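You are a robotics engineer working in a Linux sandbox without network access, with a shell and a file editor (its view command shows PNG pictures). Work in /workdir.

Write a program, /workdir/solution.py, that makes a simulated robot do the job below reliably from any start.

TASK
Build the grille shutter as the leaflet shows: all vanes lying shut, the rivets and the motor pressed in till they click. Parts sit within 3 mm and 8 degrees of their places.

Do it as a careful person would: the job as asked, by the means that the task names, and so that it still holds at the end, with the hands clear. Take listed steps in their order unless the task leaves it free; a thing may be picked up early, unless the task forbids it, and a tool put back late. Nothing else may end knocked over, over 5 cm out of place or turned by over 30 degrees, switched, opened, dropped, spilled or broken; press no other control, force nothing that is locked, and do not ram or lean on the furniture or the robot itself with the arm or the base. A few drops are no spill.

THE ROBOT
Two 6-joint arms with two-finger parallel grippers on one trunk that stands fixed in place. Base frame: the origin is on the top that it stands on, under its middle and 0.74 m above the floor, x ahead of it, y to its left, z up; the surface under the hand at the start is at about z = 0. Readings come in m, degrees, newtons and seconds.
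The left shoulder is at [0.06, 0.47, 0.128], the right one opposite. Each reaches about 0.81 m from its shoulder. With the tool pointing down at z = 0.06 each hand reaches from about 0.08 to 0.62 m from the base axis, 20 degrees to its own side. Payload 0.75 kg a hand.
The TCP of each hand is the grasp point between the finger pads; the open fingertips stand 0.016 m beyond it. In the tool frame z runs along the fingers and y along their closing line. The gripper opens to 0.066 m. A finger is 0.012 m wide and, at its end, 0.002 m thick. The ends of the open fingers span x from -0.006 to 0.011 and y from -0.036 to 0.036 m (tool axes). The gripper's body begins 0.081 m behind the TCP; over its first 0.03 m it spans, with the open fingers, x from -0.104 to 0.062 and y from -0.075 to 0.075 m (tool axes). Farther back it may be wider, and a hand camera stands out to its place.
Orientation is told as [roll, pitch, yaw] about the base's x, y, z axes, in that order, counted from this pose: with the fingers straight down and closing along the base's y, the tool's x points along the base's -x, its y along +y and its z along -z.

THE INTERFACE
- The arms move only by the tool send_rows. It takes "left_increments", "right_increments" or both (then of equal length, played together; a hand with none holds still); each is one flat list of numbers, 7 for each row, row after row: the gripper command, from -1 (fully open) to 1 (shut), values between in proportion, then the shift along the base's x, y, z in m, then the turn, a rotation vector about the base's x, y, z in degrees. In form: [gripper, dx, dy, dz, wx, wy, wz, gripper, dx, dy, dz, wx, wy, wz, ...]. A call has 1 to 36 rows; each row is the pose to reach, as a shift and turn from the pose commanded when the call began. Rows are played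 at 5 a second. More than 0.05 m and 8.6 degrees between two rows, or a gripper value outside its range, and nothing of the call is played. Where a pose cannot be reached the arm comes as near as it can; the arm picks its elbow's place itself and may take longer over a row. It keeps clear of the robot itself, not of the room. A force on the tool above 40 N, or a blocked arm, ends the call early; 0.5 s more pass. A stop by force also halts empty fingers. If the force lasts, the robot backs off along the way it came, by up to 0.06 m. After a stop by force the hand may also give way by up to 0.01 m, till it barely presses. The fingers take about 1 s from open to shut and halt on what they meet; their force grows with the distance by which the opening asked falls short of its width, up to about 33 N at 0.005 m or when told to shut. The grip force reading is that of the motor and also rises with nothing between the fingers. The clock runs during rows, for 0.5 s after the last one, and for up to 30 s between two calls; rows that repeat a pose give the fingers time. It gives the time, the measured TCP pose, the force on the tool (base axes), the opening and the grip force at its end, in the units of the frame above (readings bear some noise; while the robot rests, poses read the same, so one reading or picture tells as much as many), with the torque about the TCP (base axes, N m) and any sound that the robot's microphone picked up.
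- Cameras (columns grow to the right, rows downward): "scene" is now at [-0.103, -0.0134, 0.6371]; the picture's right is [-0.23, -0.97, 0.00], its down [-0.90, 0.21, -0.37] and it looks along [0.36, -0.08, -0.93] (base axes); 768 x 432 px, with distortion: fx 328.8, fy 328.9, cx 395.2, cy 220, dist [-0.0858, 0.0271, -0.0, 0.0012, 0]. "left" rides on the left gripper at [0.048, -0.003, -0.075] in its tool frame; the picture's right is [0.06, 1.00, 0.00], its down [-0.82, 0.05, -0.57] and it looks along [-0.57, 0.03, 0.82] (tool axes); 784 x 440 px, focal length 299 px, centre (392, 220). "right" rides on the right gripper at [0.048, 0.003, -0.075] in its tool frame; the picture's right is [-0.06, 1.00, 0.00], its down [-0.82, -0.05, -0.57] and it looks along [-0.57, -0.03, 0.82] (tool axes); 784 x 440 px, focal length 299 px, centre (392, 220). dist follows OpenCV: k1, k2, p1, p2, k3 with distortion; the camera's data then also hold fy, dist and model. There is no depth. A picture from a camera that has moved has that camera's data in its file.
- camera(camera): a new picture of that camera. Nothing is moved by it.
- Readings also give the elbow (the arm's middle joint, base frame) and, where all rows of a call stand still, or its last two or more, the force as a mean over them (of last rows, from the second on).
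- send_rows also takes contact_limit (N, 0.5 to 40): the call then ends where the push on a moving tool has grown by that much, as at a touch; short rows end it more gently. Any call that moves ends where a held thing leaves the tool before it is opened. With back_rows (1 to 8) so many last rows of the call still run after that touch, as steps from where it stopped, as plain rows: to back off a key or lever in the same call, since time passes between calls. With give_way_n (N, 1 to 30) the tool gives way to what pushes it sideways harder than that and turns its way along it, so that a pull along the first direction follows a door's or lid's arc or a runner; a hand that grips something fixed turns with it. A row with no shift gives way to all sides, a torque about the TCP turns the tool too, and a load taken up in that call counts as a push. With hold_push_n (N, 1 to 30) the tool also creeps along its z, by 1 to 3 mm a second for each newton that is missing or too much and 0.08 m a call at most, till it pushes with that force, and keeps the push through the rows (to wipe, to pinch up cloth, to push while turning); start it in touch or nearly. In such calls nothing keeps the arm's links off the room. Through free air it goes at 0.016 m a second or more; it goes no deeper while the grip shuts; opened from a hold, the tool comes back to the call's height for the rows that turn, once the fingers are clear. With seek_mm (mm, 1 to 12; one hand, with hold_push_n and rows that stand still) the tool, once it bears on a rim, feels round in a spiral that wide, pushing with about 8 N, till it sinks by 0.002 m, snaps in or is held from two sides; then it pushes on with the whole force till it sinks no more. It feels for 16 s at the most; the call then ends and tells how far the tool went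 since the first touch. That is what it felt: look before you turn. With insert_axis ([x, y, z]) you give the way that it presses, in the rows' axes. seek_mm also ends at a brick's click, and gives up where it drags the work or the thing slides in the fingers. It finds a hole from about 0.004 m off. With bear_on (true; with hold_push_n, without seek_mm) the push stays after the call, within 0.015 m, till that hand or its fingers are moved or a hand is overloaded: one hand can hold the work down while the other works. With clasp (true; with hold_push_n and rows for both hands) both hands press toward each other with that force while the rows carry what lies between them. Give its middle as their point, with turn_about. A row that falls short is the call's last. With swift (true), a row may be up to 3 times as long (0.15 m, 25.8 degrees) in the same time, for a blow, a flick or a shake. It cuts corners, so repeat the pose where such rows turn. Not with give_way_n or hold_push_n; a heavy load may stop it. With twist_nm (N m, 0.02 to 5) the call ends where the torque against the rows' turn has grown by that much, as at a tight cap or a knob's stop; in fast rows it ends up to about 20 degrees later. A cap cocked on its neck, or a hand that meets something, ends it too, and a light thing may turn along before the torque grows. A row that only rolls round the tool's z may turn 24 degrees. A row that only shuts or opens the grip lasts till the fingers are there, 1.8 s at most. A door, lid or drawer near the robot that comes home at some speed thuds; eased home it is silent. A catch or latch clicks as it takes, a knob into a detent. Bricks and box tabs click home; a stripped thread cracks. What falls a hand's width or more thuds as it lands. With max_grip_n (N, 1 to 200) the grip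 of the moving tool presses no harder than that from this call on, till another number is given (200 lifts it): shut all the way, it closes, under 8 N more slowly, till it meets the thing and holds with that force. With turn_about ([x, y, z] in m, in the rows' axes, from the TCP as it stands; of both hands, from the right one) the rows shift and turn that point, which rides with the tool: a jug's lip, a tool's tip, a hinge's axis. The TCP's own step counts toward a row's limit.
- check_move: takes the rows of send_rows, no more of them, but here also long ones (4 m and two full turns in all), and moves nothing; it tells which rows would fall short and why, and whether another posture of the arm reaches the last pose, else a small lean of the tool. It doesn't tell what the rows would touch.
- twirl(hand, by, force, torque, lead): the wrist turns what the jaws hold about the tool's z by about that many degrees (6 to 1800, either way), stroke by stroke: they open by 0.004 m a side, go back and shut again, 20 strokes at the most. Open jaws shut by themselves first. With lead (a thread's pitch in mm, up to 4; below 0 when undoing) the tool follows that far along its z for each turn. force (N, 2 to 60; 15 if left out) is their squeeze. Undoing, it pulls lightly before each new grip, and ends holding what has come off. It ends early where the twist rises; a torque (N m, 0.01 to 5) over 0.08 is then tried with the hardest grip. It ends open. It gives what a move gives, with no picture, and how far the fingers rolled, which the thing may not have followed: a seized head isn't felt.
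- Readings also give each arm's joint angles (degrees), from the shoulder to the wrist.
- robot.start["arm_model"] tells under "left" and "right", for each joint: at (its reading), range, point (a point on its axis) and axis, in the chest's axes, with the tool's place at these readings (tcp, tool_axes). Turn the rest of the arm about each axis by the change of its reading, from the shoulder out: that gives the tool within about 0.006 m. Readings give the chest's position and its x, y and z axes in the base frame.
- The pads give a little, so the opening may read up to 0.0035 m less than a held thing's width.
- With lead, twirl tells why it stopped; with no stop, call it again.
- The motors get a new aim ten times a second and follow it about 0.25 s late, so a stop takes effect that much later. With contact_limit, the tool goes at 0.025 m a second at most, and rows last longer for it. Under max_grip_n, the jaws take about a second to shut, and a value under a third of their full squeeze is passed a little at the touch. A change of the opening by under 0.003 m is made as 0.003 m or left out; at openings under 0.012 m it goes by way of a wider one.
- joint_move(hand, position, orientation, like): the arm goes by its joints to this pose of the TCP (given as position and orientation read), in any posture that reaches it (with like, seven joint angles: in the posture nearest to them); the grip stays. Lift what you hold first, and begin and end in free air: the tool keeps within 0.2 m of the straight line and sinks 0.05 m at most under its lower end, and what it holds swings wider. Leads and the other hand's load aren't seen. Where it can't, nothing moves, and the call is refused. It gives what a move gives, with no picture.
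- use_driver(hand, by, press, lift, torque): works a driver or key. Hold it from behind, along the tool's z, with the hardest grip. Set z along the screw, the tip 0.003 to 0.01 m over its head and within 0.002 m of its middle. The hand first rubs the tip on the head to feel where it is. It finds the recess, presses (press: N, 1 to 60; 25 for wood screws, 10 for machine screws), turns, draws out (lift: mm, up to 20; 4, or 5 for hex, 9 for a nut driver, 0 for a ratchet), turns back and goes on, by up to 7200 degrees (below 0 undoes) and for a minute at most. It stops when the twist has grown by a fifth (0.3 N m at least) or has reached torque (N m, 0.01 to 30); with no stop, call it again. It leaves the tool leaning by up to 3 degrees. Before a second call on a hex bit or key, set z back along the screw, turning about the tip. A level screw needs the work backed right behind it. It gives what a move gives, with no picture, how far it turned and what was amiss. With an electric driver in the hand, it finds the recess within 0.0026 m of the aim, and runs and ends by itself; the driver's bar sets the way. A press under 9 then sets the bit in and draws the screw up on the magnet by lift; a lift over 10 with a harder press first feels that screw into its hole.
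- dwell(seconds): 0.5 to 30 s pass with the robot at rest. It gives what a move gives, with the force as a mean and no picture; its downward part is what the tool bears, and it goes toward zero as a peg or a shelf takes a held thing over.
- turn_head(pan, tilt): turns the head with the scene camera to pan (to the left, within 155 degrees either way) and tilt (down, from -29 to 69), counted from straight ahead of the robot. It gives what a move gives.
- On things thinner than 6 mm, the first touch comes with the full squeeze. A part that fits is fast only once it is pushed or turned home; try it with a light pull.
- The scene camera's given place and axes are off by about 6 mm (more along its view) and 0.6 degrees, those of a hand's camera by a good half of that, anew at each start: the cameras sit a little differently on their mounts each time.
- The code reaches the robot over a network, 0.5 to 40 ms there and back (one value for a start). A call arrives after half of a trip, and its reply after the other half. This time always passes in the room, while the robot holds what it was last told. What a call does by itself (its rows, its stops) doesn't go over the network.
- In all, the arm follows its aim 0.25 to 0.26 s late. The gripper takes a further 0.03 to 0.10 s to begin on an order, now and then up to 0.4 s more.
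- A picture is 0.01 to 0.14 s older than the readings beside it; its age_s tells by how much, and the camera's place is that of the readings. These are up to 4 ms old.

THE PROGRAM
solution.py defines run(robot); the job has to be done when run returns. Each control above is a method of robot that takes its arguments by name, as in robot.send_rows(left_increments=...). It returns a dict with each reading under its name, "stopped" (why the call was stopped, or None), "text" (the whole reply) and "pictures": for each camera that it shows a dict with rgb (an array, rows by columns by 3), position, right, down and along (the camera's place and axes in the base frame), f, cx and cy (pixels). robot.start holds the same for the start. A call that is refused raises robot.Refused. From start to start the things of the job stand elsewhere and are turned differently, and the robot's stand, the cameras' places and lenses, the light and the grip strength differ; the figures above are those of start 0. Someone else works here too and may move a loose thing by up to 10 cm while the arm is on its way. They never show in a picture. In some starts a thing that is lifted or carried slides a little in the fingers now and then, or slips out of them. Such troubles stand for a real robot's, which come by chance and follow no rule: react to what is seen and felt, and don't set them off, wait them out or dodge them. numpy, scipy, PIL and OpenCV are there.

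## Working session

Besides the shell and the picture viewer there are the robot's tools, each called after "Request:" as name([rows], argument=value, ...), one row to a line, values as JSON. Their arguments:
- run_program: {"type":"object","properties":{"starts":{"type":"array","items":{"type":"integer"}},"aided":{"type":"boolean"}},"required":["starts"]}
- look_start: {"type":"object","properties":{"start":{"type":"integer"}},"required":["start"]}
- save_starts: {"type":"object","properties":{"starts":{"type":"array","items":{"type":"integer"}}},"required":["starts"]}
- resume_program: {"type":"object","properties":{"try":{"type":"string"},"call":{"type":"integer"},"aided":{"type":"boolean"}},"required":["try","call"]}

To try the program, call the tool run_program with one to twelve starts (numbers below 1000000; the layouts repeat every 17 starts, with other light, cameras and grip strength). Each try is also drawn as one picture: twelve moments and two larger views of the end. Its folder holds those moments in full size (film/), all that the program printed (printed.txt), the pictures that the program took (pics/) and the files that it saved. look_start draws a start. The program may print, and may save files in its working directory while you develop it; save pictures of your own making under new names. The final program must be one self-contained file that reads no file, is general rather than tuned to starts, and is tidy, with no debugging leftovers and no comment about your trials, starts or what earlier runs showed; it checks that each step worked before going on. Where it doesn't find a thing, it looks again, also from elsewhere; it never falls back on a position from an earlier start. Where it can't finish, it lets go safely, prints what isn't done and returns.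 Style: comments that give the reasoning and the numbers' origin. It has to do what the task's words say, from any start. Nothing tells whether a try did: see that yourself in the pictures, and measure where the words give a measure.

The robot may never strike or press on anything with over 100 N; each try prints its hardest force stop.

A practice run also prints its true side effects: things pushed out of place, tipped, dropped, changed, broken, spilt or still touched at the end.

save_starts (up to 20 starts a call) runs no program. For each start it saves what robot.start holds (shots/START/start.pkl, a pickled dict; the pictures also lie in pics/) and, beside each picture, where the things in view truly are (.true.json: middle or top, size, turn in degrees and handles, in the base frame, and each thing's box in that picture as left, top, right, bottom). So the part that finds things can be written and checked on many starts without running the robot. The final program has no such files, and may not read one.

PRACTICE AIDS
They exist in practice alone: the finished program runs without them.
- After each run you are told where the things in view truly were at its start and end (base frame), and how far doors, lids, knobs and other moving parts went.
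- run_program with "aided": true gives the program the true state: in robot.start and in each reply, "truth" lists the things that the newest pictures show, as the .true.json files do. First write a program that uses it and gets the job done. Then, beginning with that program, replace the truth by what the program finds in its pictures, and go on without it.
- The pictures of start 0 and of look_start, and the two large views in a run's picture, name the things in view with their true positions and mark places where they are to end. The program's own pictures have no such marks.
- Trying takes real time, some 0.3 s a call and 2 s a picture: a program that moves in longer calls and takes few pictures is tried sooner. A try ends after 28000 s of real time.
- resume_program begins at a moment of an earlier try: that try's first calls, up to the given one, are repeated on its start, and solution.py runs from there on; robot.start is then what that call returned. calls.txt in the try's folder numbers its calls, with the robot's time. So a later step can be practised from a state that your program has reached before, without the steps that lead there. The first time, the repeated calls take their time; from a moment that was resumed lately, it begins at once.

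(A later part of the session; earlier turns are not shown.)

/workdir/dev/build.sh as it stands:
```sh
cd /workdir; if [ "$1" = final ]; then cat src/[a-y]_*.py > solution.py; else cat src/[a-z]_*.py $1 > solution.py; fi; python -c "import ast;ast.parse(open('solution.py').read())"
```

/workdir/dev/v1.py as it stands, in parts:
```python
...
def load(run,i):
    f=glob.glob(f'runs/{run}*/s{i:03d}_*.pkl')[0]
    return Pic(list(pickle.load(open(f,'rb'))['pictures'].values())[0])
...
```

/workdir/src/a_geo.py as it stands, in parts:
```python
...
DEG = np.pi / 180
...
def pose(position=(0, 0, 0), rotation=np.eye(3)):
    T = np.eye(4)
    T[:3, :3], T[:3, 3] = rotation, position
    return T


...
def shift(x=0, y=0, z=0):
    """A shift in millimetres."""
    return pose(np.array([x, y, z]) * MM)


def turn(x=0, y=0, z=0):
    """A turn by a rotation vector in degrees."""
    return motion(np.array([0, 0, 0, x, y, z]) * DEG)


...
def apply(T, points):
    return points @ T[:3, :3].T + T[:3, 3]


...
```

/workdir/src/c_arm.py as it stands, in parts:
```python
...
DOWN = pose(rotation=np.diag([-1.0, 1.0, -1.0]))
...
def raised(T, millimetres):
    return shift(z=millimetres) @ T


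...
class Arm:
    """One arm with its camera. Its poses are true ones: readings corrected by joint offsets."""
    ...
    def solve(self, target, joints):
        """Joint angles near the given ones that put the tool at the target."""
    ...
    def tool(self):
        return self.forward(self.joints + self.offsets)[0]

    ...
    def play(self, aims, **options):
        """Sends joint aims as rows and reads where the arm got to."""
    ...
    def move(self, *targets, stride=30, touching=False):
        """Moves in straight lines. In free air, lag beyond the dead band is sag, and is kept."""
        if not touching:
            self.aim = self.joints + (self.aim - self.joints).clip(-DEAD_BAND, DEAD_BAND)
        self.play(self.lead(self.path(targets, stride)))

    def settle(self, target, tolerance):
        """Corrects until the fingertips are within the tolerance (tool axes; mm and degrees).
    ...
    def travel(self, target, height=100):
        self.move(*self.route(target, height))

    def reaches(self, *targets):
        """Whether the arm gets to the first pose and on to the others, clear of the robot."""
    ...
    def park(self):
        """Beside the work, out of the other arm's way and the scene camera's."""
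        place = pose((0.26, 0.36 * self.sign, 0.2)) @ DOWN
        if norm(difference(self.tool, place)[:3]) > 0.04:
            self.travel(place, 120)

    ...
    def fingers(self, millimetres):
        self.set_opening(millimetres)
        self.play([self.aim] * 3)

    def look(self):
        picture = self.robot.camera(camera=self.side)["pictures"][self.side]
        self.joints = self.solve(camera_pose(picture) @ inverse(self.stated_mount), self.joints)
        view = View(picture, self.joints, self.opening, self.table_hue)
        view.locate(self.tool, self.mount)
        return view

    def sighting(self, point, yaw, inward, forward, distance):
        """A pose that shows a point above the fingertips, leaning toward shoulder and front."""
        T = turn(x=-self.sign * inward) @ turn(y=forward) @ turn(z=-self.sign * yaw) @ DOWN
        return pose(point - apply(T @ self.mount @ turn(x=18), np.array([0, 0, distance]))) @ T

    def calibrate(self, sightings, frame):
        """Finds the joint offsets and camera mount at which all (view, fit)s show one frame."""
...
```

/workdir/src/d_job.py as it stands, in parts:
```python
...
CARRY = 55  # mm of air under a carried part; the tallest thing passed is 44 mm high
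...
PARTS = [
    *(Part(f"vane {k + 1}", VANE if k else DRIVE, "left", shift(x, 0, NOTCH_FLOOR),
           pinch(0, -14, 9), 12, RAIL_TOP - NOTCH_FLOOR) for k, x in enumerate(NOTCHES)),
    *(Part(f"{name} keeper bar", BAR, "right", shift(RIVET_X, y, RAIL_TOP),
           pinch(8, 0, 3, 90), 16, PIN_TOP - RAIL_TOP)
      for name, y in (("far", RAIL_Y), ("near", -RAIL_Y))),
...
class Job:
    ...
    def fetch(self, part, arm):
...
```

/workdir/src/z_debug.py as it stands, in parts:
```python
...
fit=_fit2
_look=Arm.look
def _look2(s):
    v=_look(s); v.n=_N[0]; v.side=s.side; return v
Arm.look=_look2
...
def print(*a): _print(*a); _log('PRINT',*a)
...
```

View /workdir/dev/a.png

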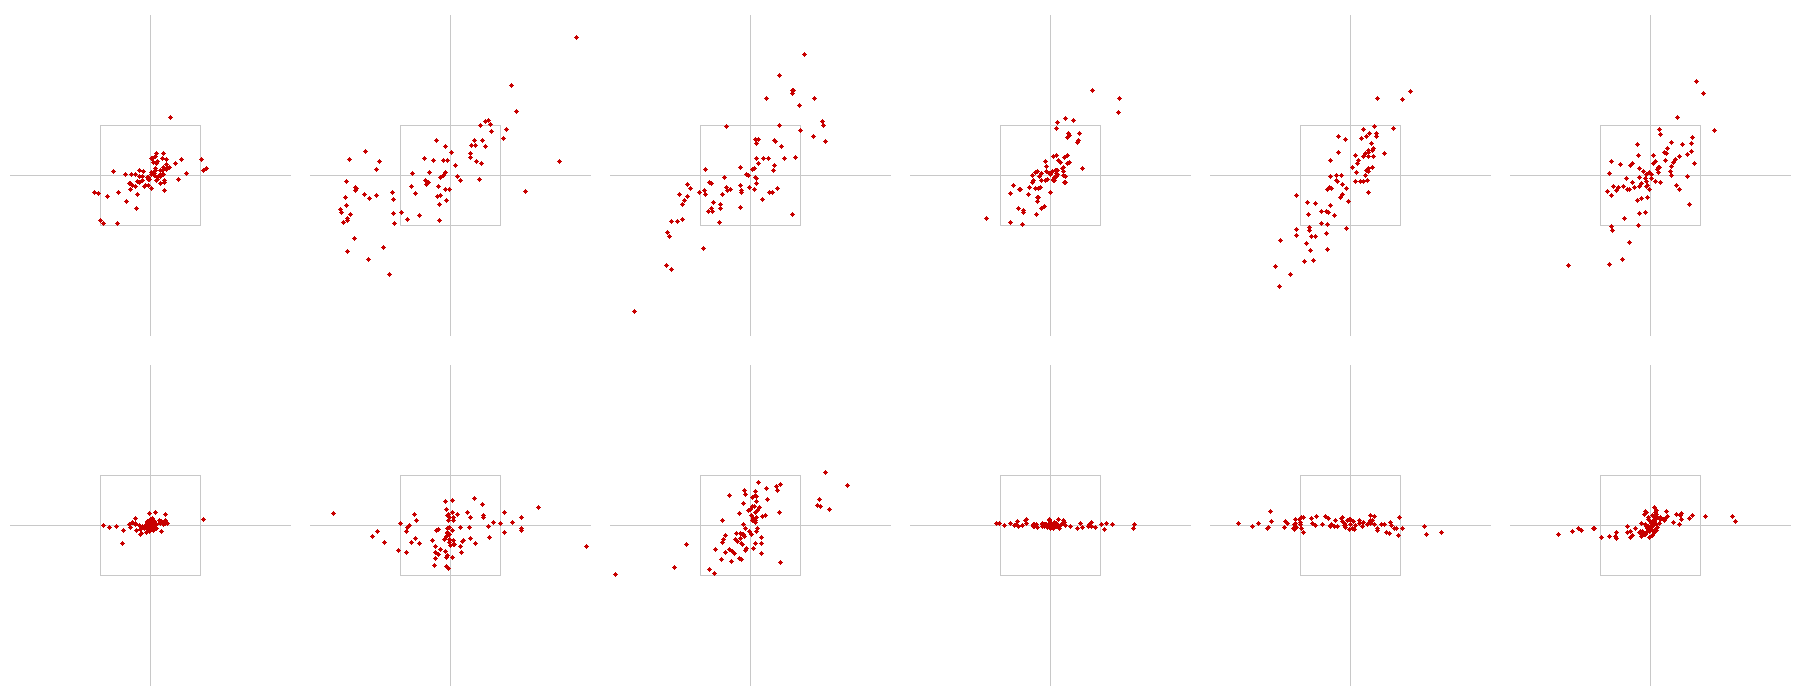

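```bash
cd /workdir && cat > dev/j2.py <<'E'
exec(open('/workdir/dev/lib.py').read())
class R: start=pickle.load(open('shots/15/start.pkl','rb'))
A=Arm(R,'right'); L=pickle.load(open('runs/010_start15/log.pkl','rb'))
for kind in '0245':
    print(kind); out=[]
    for l in L:
        if l['kind']==kind:
            T=pose(l['right_position'],Rotation.from_euler('xyz',l['right_orientation'],degrees=True).as_matrix())@DOWN
            q=A.solve(T,A.home); u=A.solve(l['cmd'],q); out.append(np.r_[(q-u)/DEG,(T-l['cmd'])[:3,3]*1e3,l['right_force'],l['right_moment'],np.array(l['chest position'])*1e3-[0,0,128],np.array(l['chest axes']).ravel()[[1,2,5]]*1e3])
    print(np.array(out)[4:{'0':12,'2':24,'4':20,'5':14}[kind]])
E
python dev/j2.py
```

```text
0
[[ 0.23 -0.42  1.27 -0.42 -0.6   0.37 -2.   -4.   -3.1  -2.8  -3.4  -0.2   0.03 -0.07 -0.04  0.    0.1   0.    0.    0.    0.  ]
 [ 0.23 -0.41  1.23 -0.42 -0.58  0.38 -2.   -3.9  -3.    0.2  -0.2  -0.1  -0.06 -0.02  0.05  0.    0.1   0.    0.    0.    0.  ]
 [ 0.24 -0.4   1.2  -0.42 -0.55  0.39 -2.   -3.8  -2.9   0.7  -0.2  -1.9  -0.07  0.    0.02  0.    0.1   0.    0.    0.    0.  ]
 [ 0.24 -0.4   1.2  -0.42 -0.55  0.39 -2.   -3.8  -2.9   0.5   0.3   0.2  -0.04  0.03  0.01  0.    0.1   0.    0.    0.    0.  ]
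 [ 0.25 -0.44  1.27 -0.42 -0.81  0.39 -1.8  -3.3  -3.    1.    3.6   0.9  -0.08 -0.01 -0.02  0.    0.1   0.    0.    0.    0.  ]
 [ 0.24 -0.46  1.3  -0.42 -0.81  0.39 -1.8  -3.4  -3.    0.7   1.8  -0.7  -0.07 -0.02 -0.01  0.    0.1   0.    0.    0.    0.  ]
 [ 0.24 -0.47  1.32 -0.42 -0.82  0.38 -1.8  -3.5  -3.    0.5   1.7  -1.1   0.07 -0.1  -0.02  0.    0.1   0.    0.    0.    0.  ]
 [ 0.24 -0.47  1.32 -0.42 -0.82  0.38 -1.8  -3.5  -3.   -0.2   1.7  -0.7   0.08 -0.06 -0.02  0.    0.1   0.    0.    0.    0.  ]]
2
[[ 0.16 -0.33  1.08 -0.44 -0.57  0.48 -1.13 -3.44 -2.9   0.   -0.1   0.6  -0.07 -0.03  0.04  0.    0.1   0.    0.    0.    0.  ]
 [ 0.16 -0.34  1.07 -0.48 -0.55  0.48 -1.01 -3.5  -2.83 -1.   -0.5  -0.4   0.01 -0.06  0.04  0.    0.1   0.    0.    0.    0.  ]
 [ 0.18 -0.34  1.05 -0.52 -0.53  0.5  -0.99 -3.47 -2.75 -0.4  -1.5  -0.5  -0.03  0.    0.05  0.    0.1   0.    0.    0.    0.  ]
 [ 0.18 -0.32  1.02 -0.56 -0.53  0.51 -0.88 -3.43 -2.78  0.2  -1.   -0.2  -0.04 -0.01  0.02  0.    0.1   0.    0.    0.    0.  ]
 [ 0.18 -0.34  1.04 -0.6  -0.52  0.5  -0.76 -3.59 -2.7  -1.   -1.6  -0.7   0.11 -0.07 -0.03  0.    0.1   0.    0.    0.    0.  ]
 [ 0.19 -0.35  1.02 -0.65 -0.48  0.43 -0.74 -3.65 -2.63  2.    2.7   0.8  -0.03 -0.02  0.    0.    0.1   0.    0.    0.    0.  ]
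 [ 0.19 -0.35  1.02 -0.69 -0.48  0.43 -0.63 -3.71 -2.65  0.3   3.2  -0.5  -0.03  0.    0.03  0.    0.1   0.    0.    0.    0.  ]
 [ 0.2  -0.35  1.03 -0.72 -0.49  0.44 -0.61 -3.77 -2.68 -0.3  -0.6  -0.2  -0.07  0.01  0.05  0.    0.1   0.    0.    0.    0.  ]
 [ 0.21 -0.34  1.01 -0.77 -0.48  0.45 -0.49 -3.73 -2.71  0.9  -0.2  -0.1  -0.05 -0.03  0.03  0.    0.1   0.    0.    0.    0.  ]
 [ 0.21 -0.32  0.98 -0.81 -0.47  0.45 -0.37 -3.69 -2.73  1.8   2.    0.2  -0.1   0.02  0.    0.    0.1   0.    0.    0.    0.  ]
 [ 0.22 -0.32  1.   -0.84 -0.49  0.46 -0.36 -3.75 -2.86  1.7   2.3   0.2  -0.04  0.01  0.03  0.    0.1   0.    0.    0.    0.  ]
 [ 0.22 -0.34  1.03 -0.88 -0.5   0.45 -0.24 -3.92 -2.89  0.4   2.1   0.2  -0.09  0.    0.04  0.    0.1   0.    0.    0.    0.  ]
 [ 0.18 -0.34  1.01 -0.45 -0.5   0.39 -1.22 -3.28 -2.51 -0.7  -0.7  -0.2  -0.06 -0.02 -0.02  0.    0.1   0.    0.    0.    0.  ]
 [ 0.19 -0.32  0.98 -0.49 -0.49  0.4  -1.1  -3.24 -2.54 -1.4  -0.2   0.1  -0.08 -0.04  0.01  0.    0.1   0.    0.    0.    0.  ]
 [ 0.19 -0.32  0.98 -0.53 -0.49  0.4  -0.99 -3.3  -2.56  0.2  -0.2  -0.5  -0.1  -0.05 -0.03  0.    0.1   0.    0.    0.    0.  ]
 [ 0.19 -0.3   0.95 -0.57 -0.48  0.41 -0.87 -3.26 -2.59 -0.4  -1.1   0.   -0.07 -0.06 -0.03  0.    0.1   0.    0.    0.    0.  ]
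 [ 0.19 -0.3   0.95 -0.61 -0.48  0.41 -0.75 -3.32 -2.62 -0.7  -1.5   0.4   0.02 -0.06 -0.04  0.    0.1   0.    0.    0.    0.  ]
 [ 0.18 -0.35  1.01 -0.61 -0.57  0.38 -0.64 -3.28 -2.54 -0.4   0.1   0.5  -0.01 -0.03 -0.05  0.    0.1   0.    0.    0.    0.  ]
 [ 0.18 -0.35  1.01 -0.65 -0.57  0.38 -0.52 -3.34 -2.57  0.   -1.6  -0.3  -0.07 -0.04 -0.01  0.    0.1   0.    0.    0.    0.  ]
 [ 0.18 -0.31  0.94 -0.69 -0.55  0.38 -0.3  -3.2  -2.6  -0.3  -0.5   1.2  -0.12 -0.04  0.    0.    0.1   0.    0.    0.    0.  ]]
4
[[ 0.3   0.32  0.39 -0.84 -0.4   1.13 -0.03 -1.44 -4.9   0.4   2.2   0.6  -0.08  0.05 -0.06  0.    0.1   0.    0.    0.    0.  ]
 [ 0.31  0.36  0.32 -0.84 -0.24  1.13 -0.21 -1.6  -4.83  1.2   0.4  -0.4   0.08  0.   -0.08  0.    0.1   0.    0.    0.    0.  ]
 [ 0.32  0.36  0.34 -0.76 -0.26  0.9  -0.49 -1.47 -4.85  0.9   0.5   0.6  -0.06  0.05 -0.04  0.    0.1   0.    0.    0.    0.  ]
 [ 0.31  0.36  0.33 -0.76 -0.09  1.18 -0.68 -2.03 -4.78 -2.4  -4.6  -1.6   0.07 -0.01 -0.11  0.    0.1   0.    0.    0.    0.  ]
 [ 0.33  0.32  0.37 -0.74 -0.22  0.89 -0.76 -1.69 -4.7   0.2   1.   -0.4  -0.02  0.05 -0.11  0.    0.1   0.    0.    0.    0.  ]
 [ 0.34  0.34  0.33 -0.89 -0.2   1.23 -0.34 -1.75 -4.73 -0.9  -2.3  -0.5  -0.08  0.05 -0.09  0.    0.1   0.    0.    0.    0.  ]
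 [ 0.29  0.35  0.28 -0.77 -0.26  0.95 -0.13 -1.31 -4.55 -0.4  -1.5  -0.1   0.02  0.   -0.1   0.    0.1   0.    0.    0.    0.  ]
 [ 0.31  0.33  0.29 -0.78 -0.33  0.86 -0.21 -1.07 -4.48  0.6   1.2   0.1  -0.07  0.03 -0.05  0.    0.1   0.    0.    0.    0.  ]
 [ 0.28  0.4   0.17 -0.76 -0.16  0.93 -0.09 -1.13 -4.41  1.8   1.7  -0.4  -0.09  0.04 -0.05  0.    0.1   0.    0.    0.    0.  ]
 [ 0.29  0.34  0.3  -0.72 -0.38  0.81 -0.17 -0.89 -4.53 -0.2   2.8   0.   -0.03  0.03 -0.07  0.    0.1   0.    0.    0.    0.  ]
 [ 0.31  0.37  0.29 -0.93 -0.52  0.96  0.54 -0.75 -4.96 -0.4  -0.2  -0.8   0.07 -0.02 -0.07  0.    0.1   0.    0.    0.    0.  ]
 [ 0.31  0.34  0.26 -0.88 -0.2   0.95 -0.04 -1.52 -4.49 -1.9  -2.6   0.1   0.03 -0.04 -0.09  0.    0.1   0.    0.    0.    0.  ]
 [ 0.32  0.33  0.32 -0.83 -0.42  0.92 -0.02 -0.98 -4.71 -0.7  -2.4   0.4  -0.12  0.03 -0.07  0.    0.1   0.    0.    0.    0.  ]
 [ 0.34  0.36  0.26 -0.86 -0.41  1.04 -0.   -0.74 -4.64  1.1   1.6  -0.2  -0.05  0.05 -0.05  0.    0.1   0.    0.    0.    0.  ]
 [ 0.33  0.35  0.27 -0.85 -0.28  1.02 -0.19 -1.2  -4.56 -0.6  -1.1   0.5  -0.04  0.05 -0.07  0.    0.1   0.    0.    0.    0.  ]
 [ 0.31  0.4   0.19 -0.8  -0.21  0.98 -0.17 -1.06 -4.59 -1.7  -3.8  -0.7   0.05  0.01 -0.14  0.    0.1   0.    0.    0.    0.  ]]
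5
[[ 0.15  0.7   0.17 -0.12  0.05  0.26 -1.43 -1.34 -6.2  -0.2   0.2   1.1   0.03 -0.08 -0.09  0.    0.1   0.    0.    0.    0.  ]
 [ 0.15  0.69  0.2  -0.15  0.03  0.25 -1.31 -1.5  -6.33 -0.6   0.    0.7   0.01 -0.05 -0.06  0.    0.1   0.    0.    0.    0.  ]
 [ 0.15  0.7   0.21 -0.19  0.01  0.25 -1.19 -1.57 -6.45  0.1  -0.4   0.6   0.01 -0.1  -0.02  0.    0.1   0.    0.    0.    0.  ]
 [ 0.14  0.68  0.24 -0.23 -0.    0.24 -1.08 -1.73 -6.48 -0.9  -0.6   0.4   0.02 -0.08  0.    0.    0.1   0.    0.    0.    0.  ]
 [ 0.12  0.68  0.32 -0.27 -0.08  0.2  -0.86 -1.99 -6.9  -0.4  -0.7   1.    0.01 -0.08 -0.03  0.    0.1   0.    0.    0.    0.  ]
 [ 0.13  0.68  0.32 -0.36  0.01  0.23 -0.84 -2.35 -6.93 -0.5  -1.9   0.7   0.05 -0.1   0.02  0.    0.1   0.    0.    0.    0.  ]
 [ 0.09  0.72  0.29 -0.31  0.05  0.16 -0.73 -2.41 -7.05 -1.   -2.    0.8   0.   -0.09 -0.03  0.    0.1   0.    0.    0.    0.  ]
 [ 0.09  0.72  0.29 -0.35  0.05  0.16 -0.61 -2.47 -7.08 -0.8  -2.5   0.1   0.06 -0.06 -0.02  0.    0.1   0.    0.    0.    0.  ]
 [ 0.09  0.72  0.29 -0.39  0.05  0.16 -0.49 -2.53 -7.11  0.5  -1.5   1.    0.05 -0.1  -0.01  0.    0.1   0.    0.    0.    0.  ]
 [ 0.09  0.73  0.3  -0.43  0.04  0.16 -0.37 -2.59 -7.23 -0.7  -1.5   0.5   0.03 -0.07 -0.02  0.    0.1   0.    0.    0.    0.  ]]
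```

```bash
cd /workdir && python - <<'E'
s=open('src/z_debug.py').read()
s=s.replace("v=_look(s); v.n=_N[0];","v=_look(s); v.n=_N[0]; _V.append(v.n);").replace("_F=[]","_F=[]; _V=[]").replace("(_F,_P)","(_F,_P,_V)")
open('src/z_debug.py','w').write(s)
E
cat > dev/x1.py <<'E'
def _run(robot):
    job=Job(robot); robot.turn_head(pan=0,tilt=68); L,R=job.arms['left'],job.arms['right']
    job.calibrate(L); job.calibrate(R); out={}
    for part in (PARTS[6],PARTS[8],PARTS[4]):
        held=job.fetch(part,R); back=R.tool
        R.travel(pose((.2,-.02,.17))@turn(z=0)@DOWN,150)
        c=apply(R.tool@held,np.zeros(3))
        for spec in ((90,70,0,.17),(90,92,0,.17)):
            T=L.sighting(c,*spec)
            if L.reaches(T):
                L.travel(T,0); v=L.look(); fit(v,part.solid,R.tool@held,(8,8,8,2,2,2))
        L.move(shift(y=80,z=30)@L.tool); L.park()
        R.travel(back,100); R.move(raised(back,-CARRY+24)); R.settle(raised(back,-CARRY+23),(.4,.4,1,.5,.5,.5)); R.move(raised(back,-CARRY+3),stride=5); R.fingers(66); R.move(back)
    R.travel(pose((.2,0,.08))@DOWN); rng=np.random.default_rng(0); u0=R.aim; D=[]
    for mode,sig,n,rows in (('a',.5,70,1),('b',.5,50,4),('c',.12,50,1)):
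        for i in range(n):
            u=u0+rng.standard_normal(6)*sig*DEG*[1,1.6,1.4,1,1,1]; R.play([u]*rows); D.append((mode,u-u0,R.joints-u0))
    _pk.dump(D,open('D.pkl','wb'))
E
sh dev/build.sh dev/x1.py
```

```text
(no output)
```

Request:
run_program(starts=[0])

```text
start 0: the program ran to its end; ended at 394 s after 333 calls; force stops 0; side effects: none; picture: runs/013_start0/film.png
truly, at the start (base frame, m): shutter frame middle [0.198, -0.048, 0.015], turned -98.0 degrees; drive vane middle [0.232, 0.151, 0.009], turned -62.0 degrees; shutter vane middle [0.253, 0.254, 0.009], turned -95.0 degrees; shutter vane middle [0.057, 0.142, 0.009], turned -77.0 degrees; shutter vane middle [0.06, 0.241, 0.009], turned -112.0 degrees; keeper bar middle [0.057, -0.314, 0.006], turned -84.0 degrees; keeper bar middle [-0.001, -0.259, 0.006], turned -102.0 degrees; push rivet middle [0.227, -0.286, 0.022], turned -112.0 degrees; push rivet middle [0.211, -0.327, 0.022], turned -112.0 degrees; shutter motor middle [0.32, -0.275, 0.018], turned -75.0 degrees; leaflet middle [0.472, 0.051, 0.133], turned -93.0 degrees; rivet holder middle [0.219, -0.306, 0.013], turned -112.0 degrees; parts bin middle [0.49, 0.45, 0.063], turned -93.0 degrees
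truly, at the end (base frame, m): shutter frame middle [0.198, -0.048, 0.015], turned -98.0 degrees; drive vane middle [0.232, 0.151, 0.009], turned -62.0 degrees; shutter vane middle [0.253, 0.254, 0.009], turned -95.0 degrees; shutter vane middle [0.057, 0.142, 0.009], turned -77.0 degrees; shutter vane middle [0.06, 0.241, 0.009], turned -112.0 degrees; keeper bar middle [0.057, -0.314, 0.006], turned -84.0 degrees; keeper bar middle [-0.047, -0.206, 0.006], turned -103.0 degrees; push rivet middle [0.226, -0.288, 0.022], turned -123.0 degrees; push rivet middle [0.209, -0.329, 0.022], turned -113.0 degrees; shutter motor middle [0.321, -0.273, 0.018], turned -75.0 degrees; leaflet middle [0.472, 0.051, 0.133], turned -93.0 degrees; parts bin middle [0.49, 0.45, 0.063], turned -93.0 degrees; rivet holder middle [0.218, -0.308, 0.013], turned -112.0 degrees
calls 333 cpu 21
```

```bash
cd /workdir && grep " F[0-9]" runs/013_start0/log.txt | tail -16; grep CAL runs/013_start0/log.txt | sed -n '7,8p;$p'; cat > dev/j3.py <<'E'
exec(open('/workdir/dev/lib.py').read())
D=pickle.load(open('runs/013_start0/D.pkl','rb'))
o=np.full((1050,1800,3),255,np.uint8)
for row,m in enumerate('abc'):
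    u,q=[np.array([d[k] for d in D if d[0]==m])/DEG for k in(1,2)]
    for j in range(6):
        cx,cy=150+300*j,175+350*row; cv2.line(o,(cx-140,cy+140),(cx+140,cy-140),(200,)*3); s=(100 if m!='c' else 300)/[1,1.6,1.4,1,1,1][j]; cv2.rectangle(o,(int(cx-s/2),int(cy-s/2)),(int(cx+s/2),int(cy+s/2)),(200,)*3)
        for i in range(1,len(u)): cv2.circle(o,(int(cx+s*u[i,j]),int(cy-s*(q[i,j]-q[:,j].mean()))),3,(0,0,200) if u[i,j]>u[i-1,j] else (200,0,0),-1)
        A=np.c_[u[1:,j],q[:-1,j],np.ones(len(u)-1),np.arange(len(u)-1)/50]; k=np.linalg.lstsq(A,q[1:,j],rcond=None)[0]; print(m,j,k,np.std(q[1:,j]-A@k).round(3))
cv2.imwrite('dev/b.png',o)
E
python dev/j3.py
```

```text
   F26 pic91 fetch motor q0.78 d [11.68 12.56  1.34 -0.64 -0.22 44.61] at [ 308.62 -272.09    1.34] 104.6
   F27 pic91 fetch motor q0.78 d [16.4   5.04  1.34 -0.65 -0.06 14.62] at [ 308.61 -272.08    1.34] 104.6
   F28 pic91 fetch motor q0.78 d [ 16.74  -3.84   1.34  -0.65   0.07 -15.36] at [ 308.61 -272.07    1.34] 104.6
   F29 pic91 fetch motor q0.78 d [ 12.59 -11.71   1.34  -0.64   0.22 -45.35] at [ 308.6  -272.05    1.34] 104.6
   F30 pic91 fetch motor q0.35 d [  1.39 -23.26  -1.41  -0.17  -2.39  14.82] at [ 312.26 -265.23   -1.41] -165.2
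   F31 pic91 fetch motor q0.31 d [ -7.73  -9.46  -3.99  -0.01  -2.49 -15.62] at [ 315.61 -276.43   -3.99] -165.6
   F32 pic91 fetch motor q0.97 d [-11.68 -12.55   1.25   0.62   0.2   44.61] at [ 308.62 -272.1     1.25] -75.4
   F33 pic93 fetch motor q0.88 d [ 0.12 -0.07 -0.32  0.13  0.1  -0.04] at [ 308.58 -272.21    0.93] -75.4
   F34 pic99 in_hand<fetch motor q0.90 d [ 0.09  0.15  0.69  0.13  0.03 -0.1 ] at [ 309.3  -270.79   56.33] -75.1
   F35 pic103  motor q0.72 d [ 2.35  0.41  0.2  -0.12 -2.08 -2.36] at [200.49 -21.01 133.53] -91.5
   F36 pic106  motor q0.62 d [ 3.46  0.73  0.36 -0.46  2.66 -1.2 ] at [200.82 -22.11 133.71] -90.3
   F37 pic127 fetch keeper bar q1.00 d [-7.75 -0.6  -2.42 -0.03 -0.15  3.31] at [  -8.58 -260.35   -2.42] -101.7
   F38 pic131 fetch keeper bar q0.00 d [ 0.7   0.29 -0.02 -0.    0.    0.06] at [  -8.43 -261.1    -2.44] -101.6
   F39 pic138 in_hand<fetch keeper bar q0.01 d [-1.54 -1.77  0.24  0.16 -0.58 -0.27] at [ -10.79 -258.99   53.86] -102.0
   F40 pic142  keeper bar q0.23 d [-13.35 -14.19 -14.6   -1.6    3.24  -0.09] at [219.85   0.4  128.19] 179.4
   F41 pic145  keeper bar q0.08 d [ 3.51  6.27 15.94  0.52 -2.02 -0.39] at [202.89 -19.05 159.33] 179.0
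  CAL [ 0.83 -0.01  0.08 -0.1   1.13  0.83] [ 49.98  -2.7  -72.81] rms [0.18 0.13 0.15 0.04 0.05 0.03]
  CAL [ 0.83 -0.02  0.1  -0.1   1.12  0.83] [ 49.98  -2.69 -72.83] rms [0.17 0.12 0.14 0.04 0.05 0.04]
  CAL [ 1.02 -0.39 -0.16 -0.49  1.37  2.68] [ 46.82   5.32 -70.31] rms [0.12 0.4  0.38 0.18 0.18 0.08]
a 0 [0.63 0.29 0.27 0.03] 0.154
a 1 [0.39 0.63 0.32 0.12] 0.213
a 2 [ 0.66  0.39 -0.01 -0.11] 0.215
a 3 [ 0.81  0.17 -0.51  0.01] 0.133
a 4 [0.85 0.1  0.18 0.1 ] 0.16
a 5 [ 0.7   0.38  0.43 -0.01] 0.135
b 0 [ 0.56  0.27  0.38 -0.15] 0.126
b 1 [0.4  0.66 0.3  0.07] 0.182
b 2 [ 0.76  0.29 -0.16 -0.18] 0.188
b 3 [ 0.85  0.04 -0.58  0.03] 0.109
b 4 [0.86 0.11 0.28 0.16] 0.174
b 5 [ 0.69  0.23  0.59 -0.08] 0.121
c 0 [-0.    0.77  0.05  0.04] 0.021
c 1 [ 0.02  0.76  0.26 -0.03] 0.034
c 2 [ 0.3   0.84 -0.07  0.04] 0.092
c 3 [ 0.39  0.37 -0.33 -0.08] 0.094
c 4 [ 0.54  0.47  0.25 -0.07] 0.151
c 5 [0.31 0.72 0.19 0.03] 0.054
```

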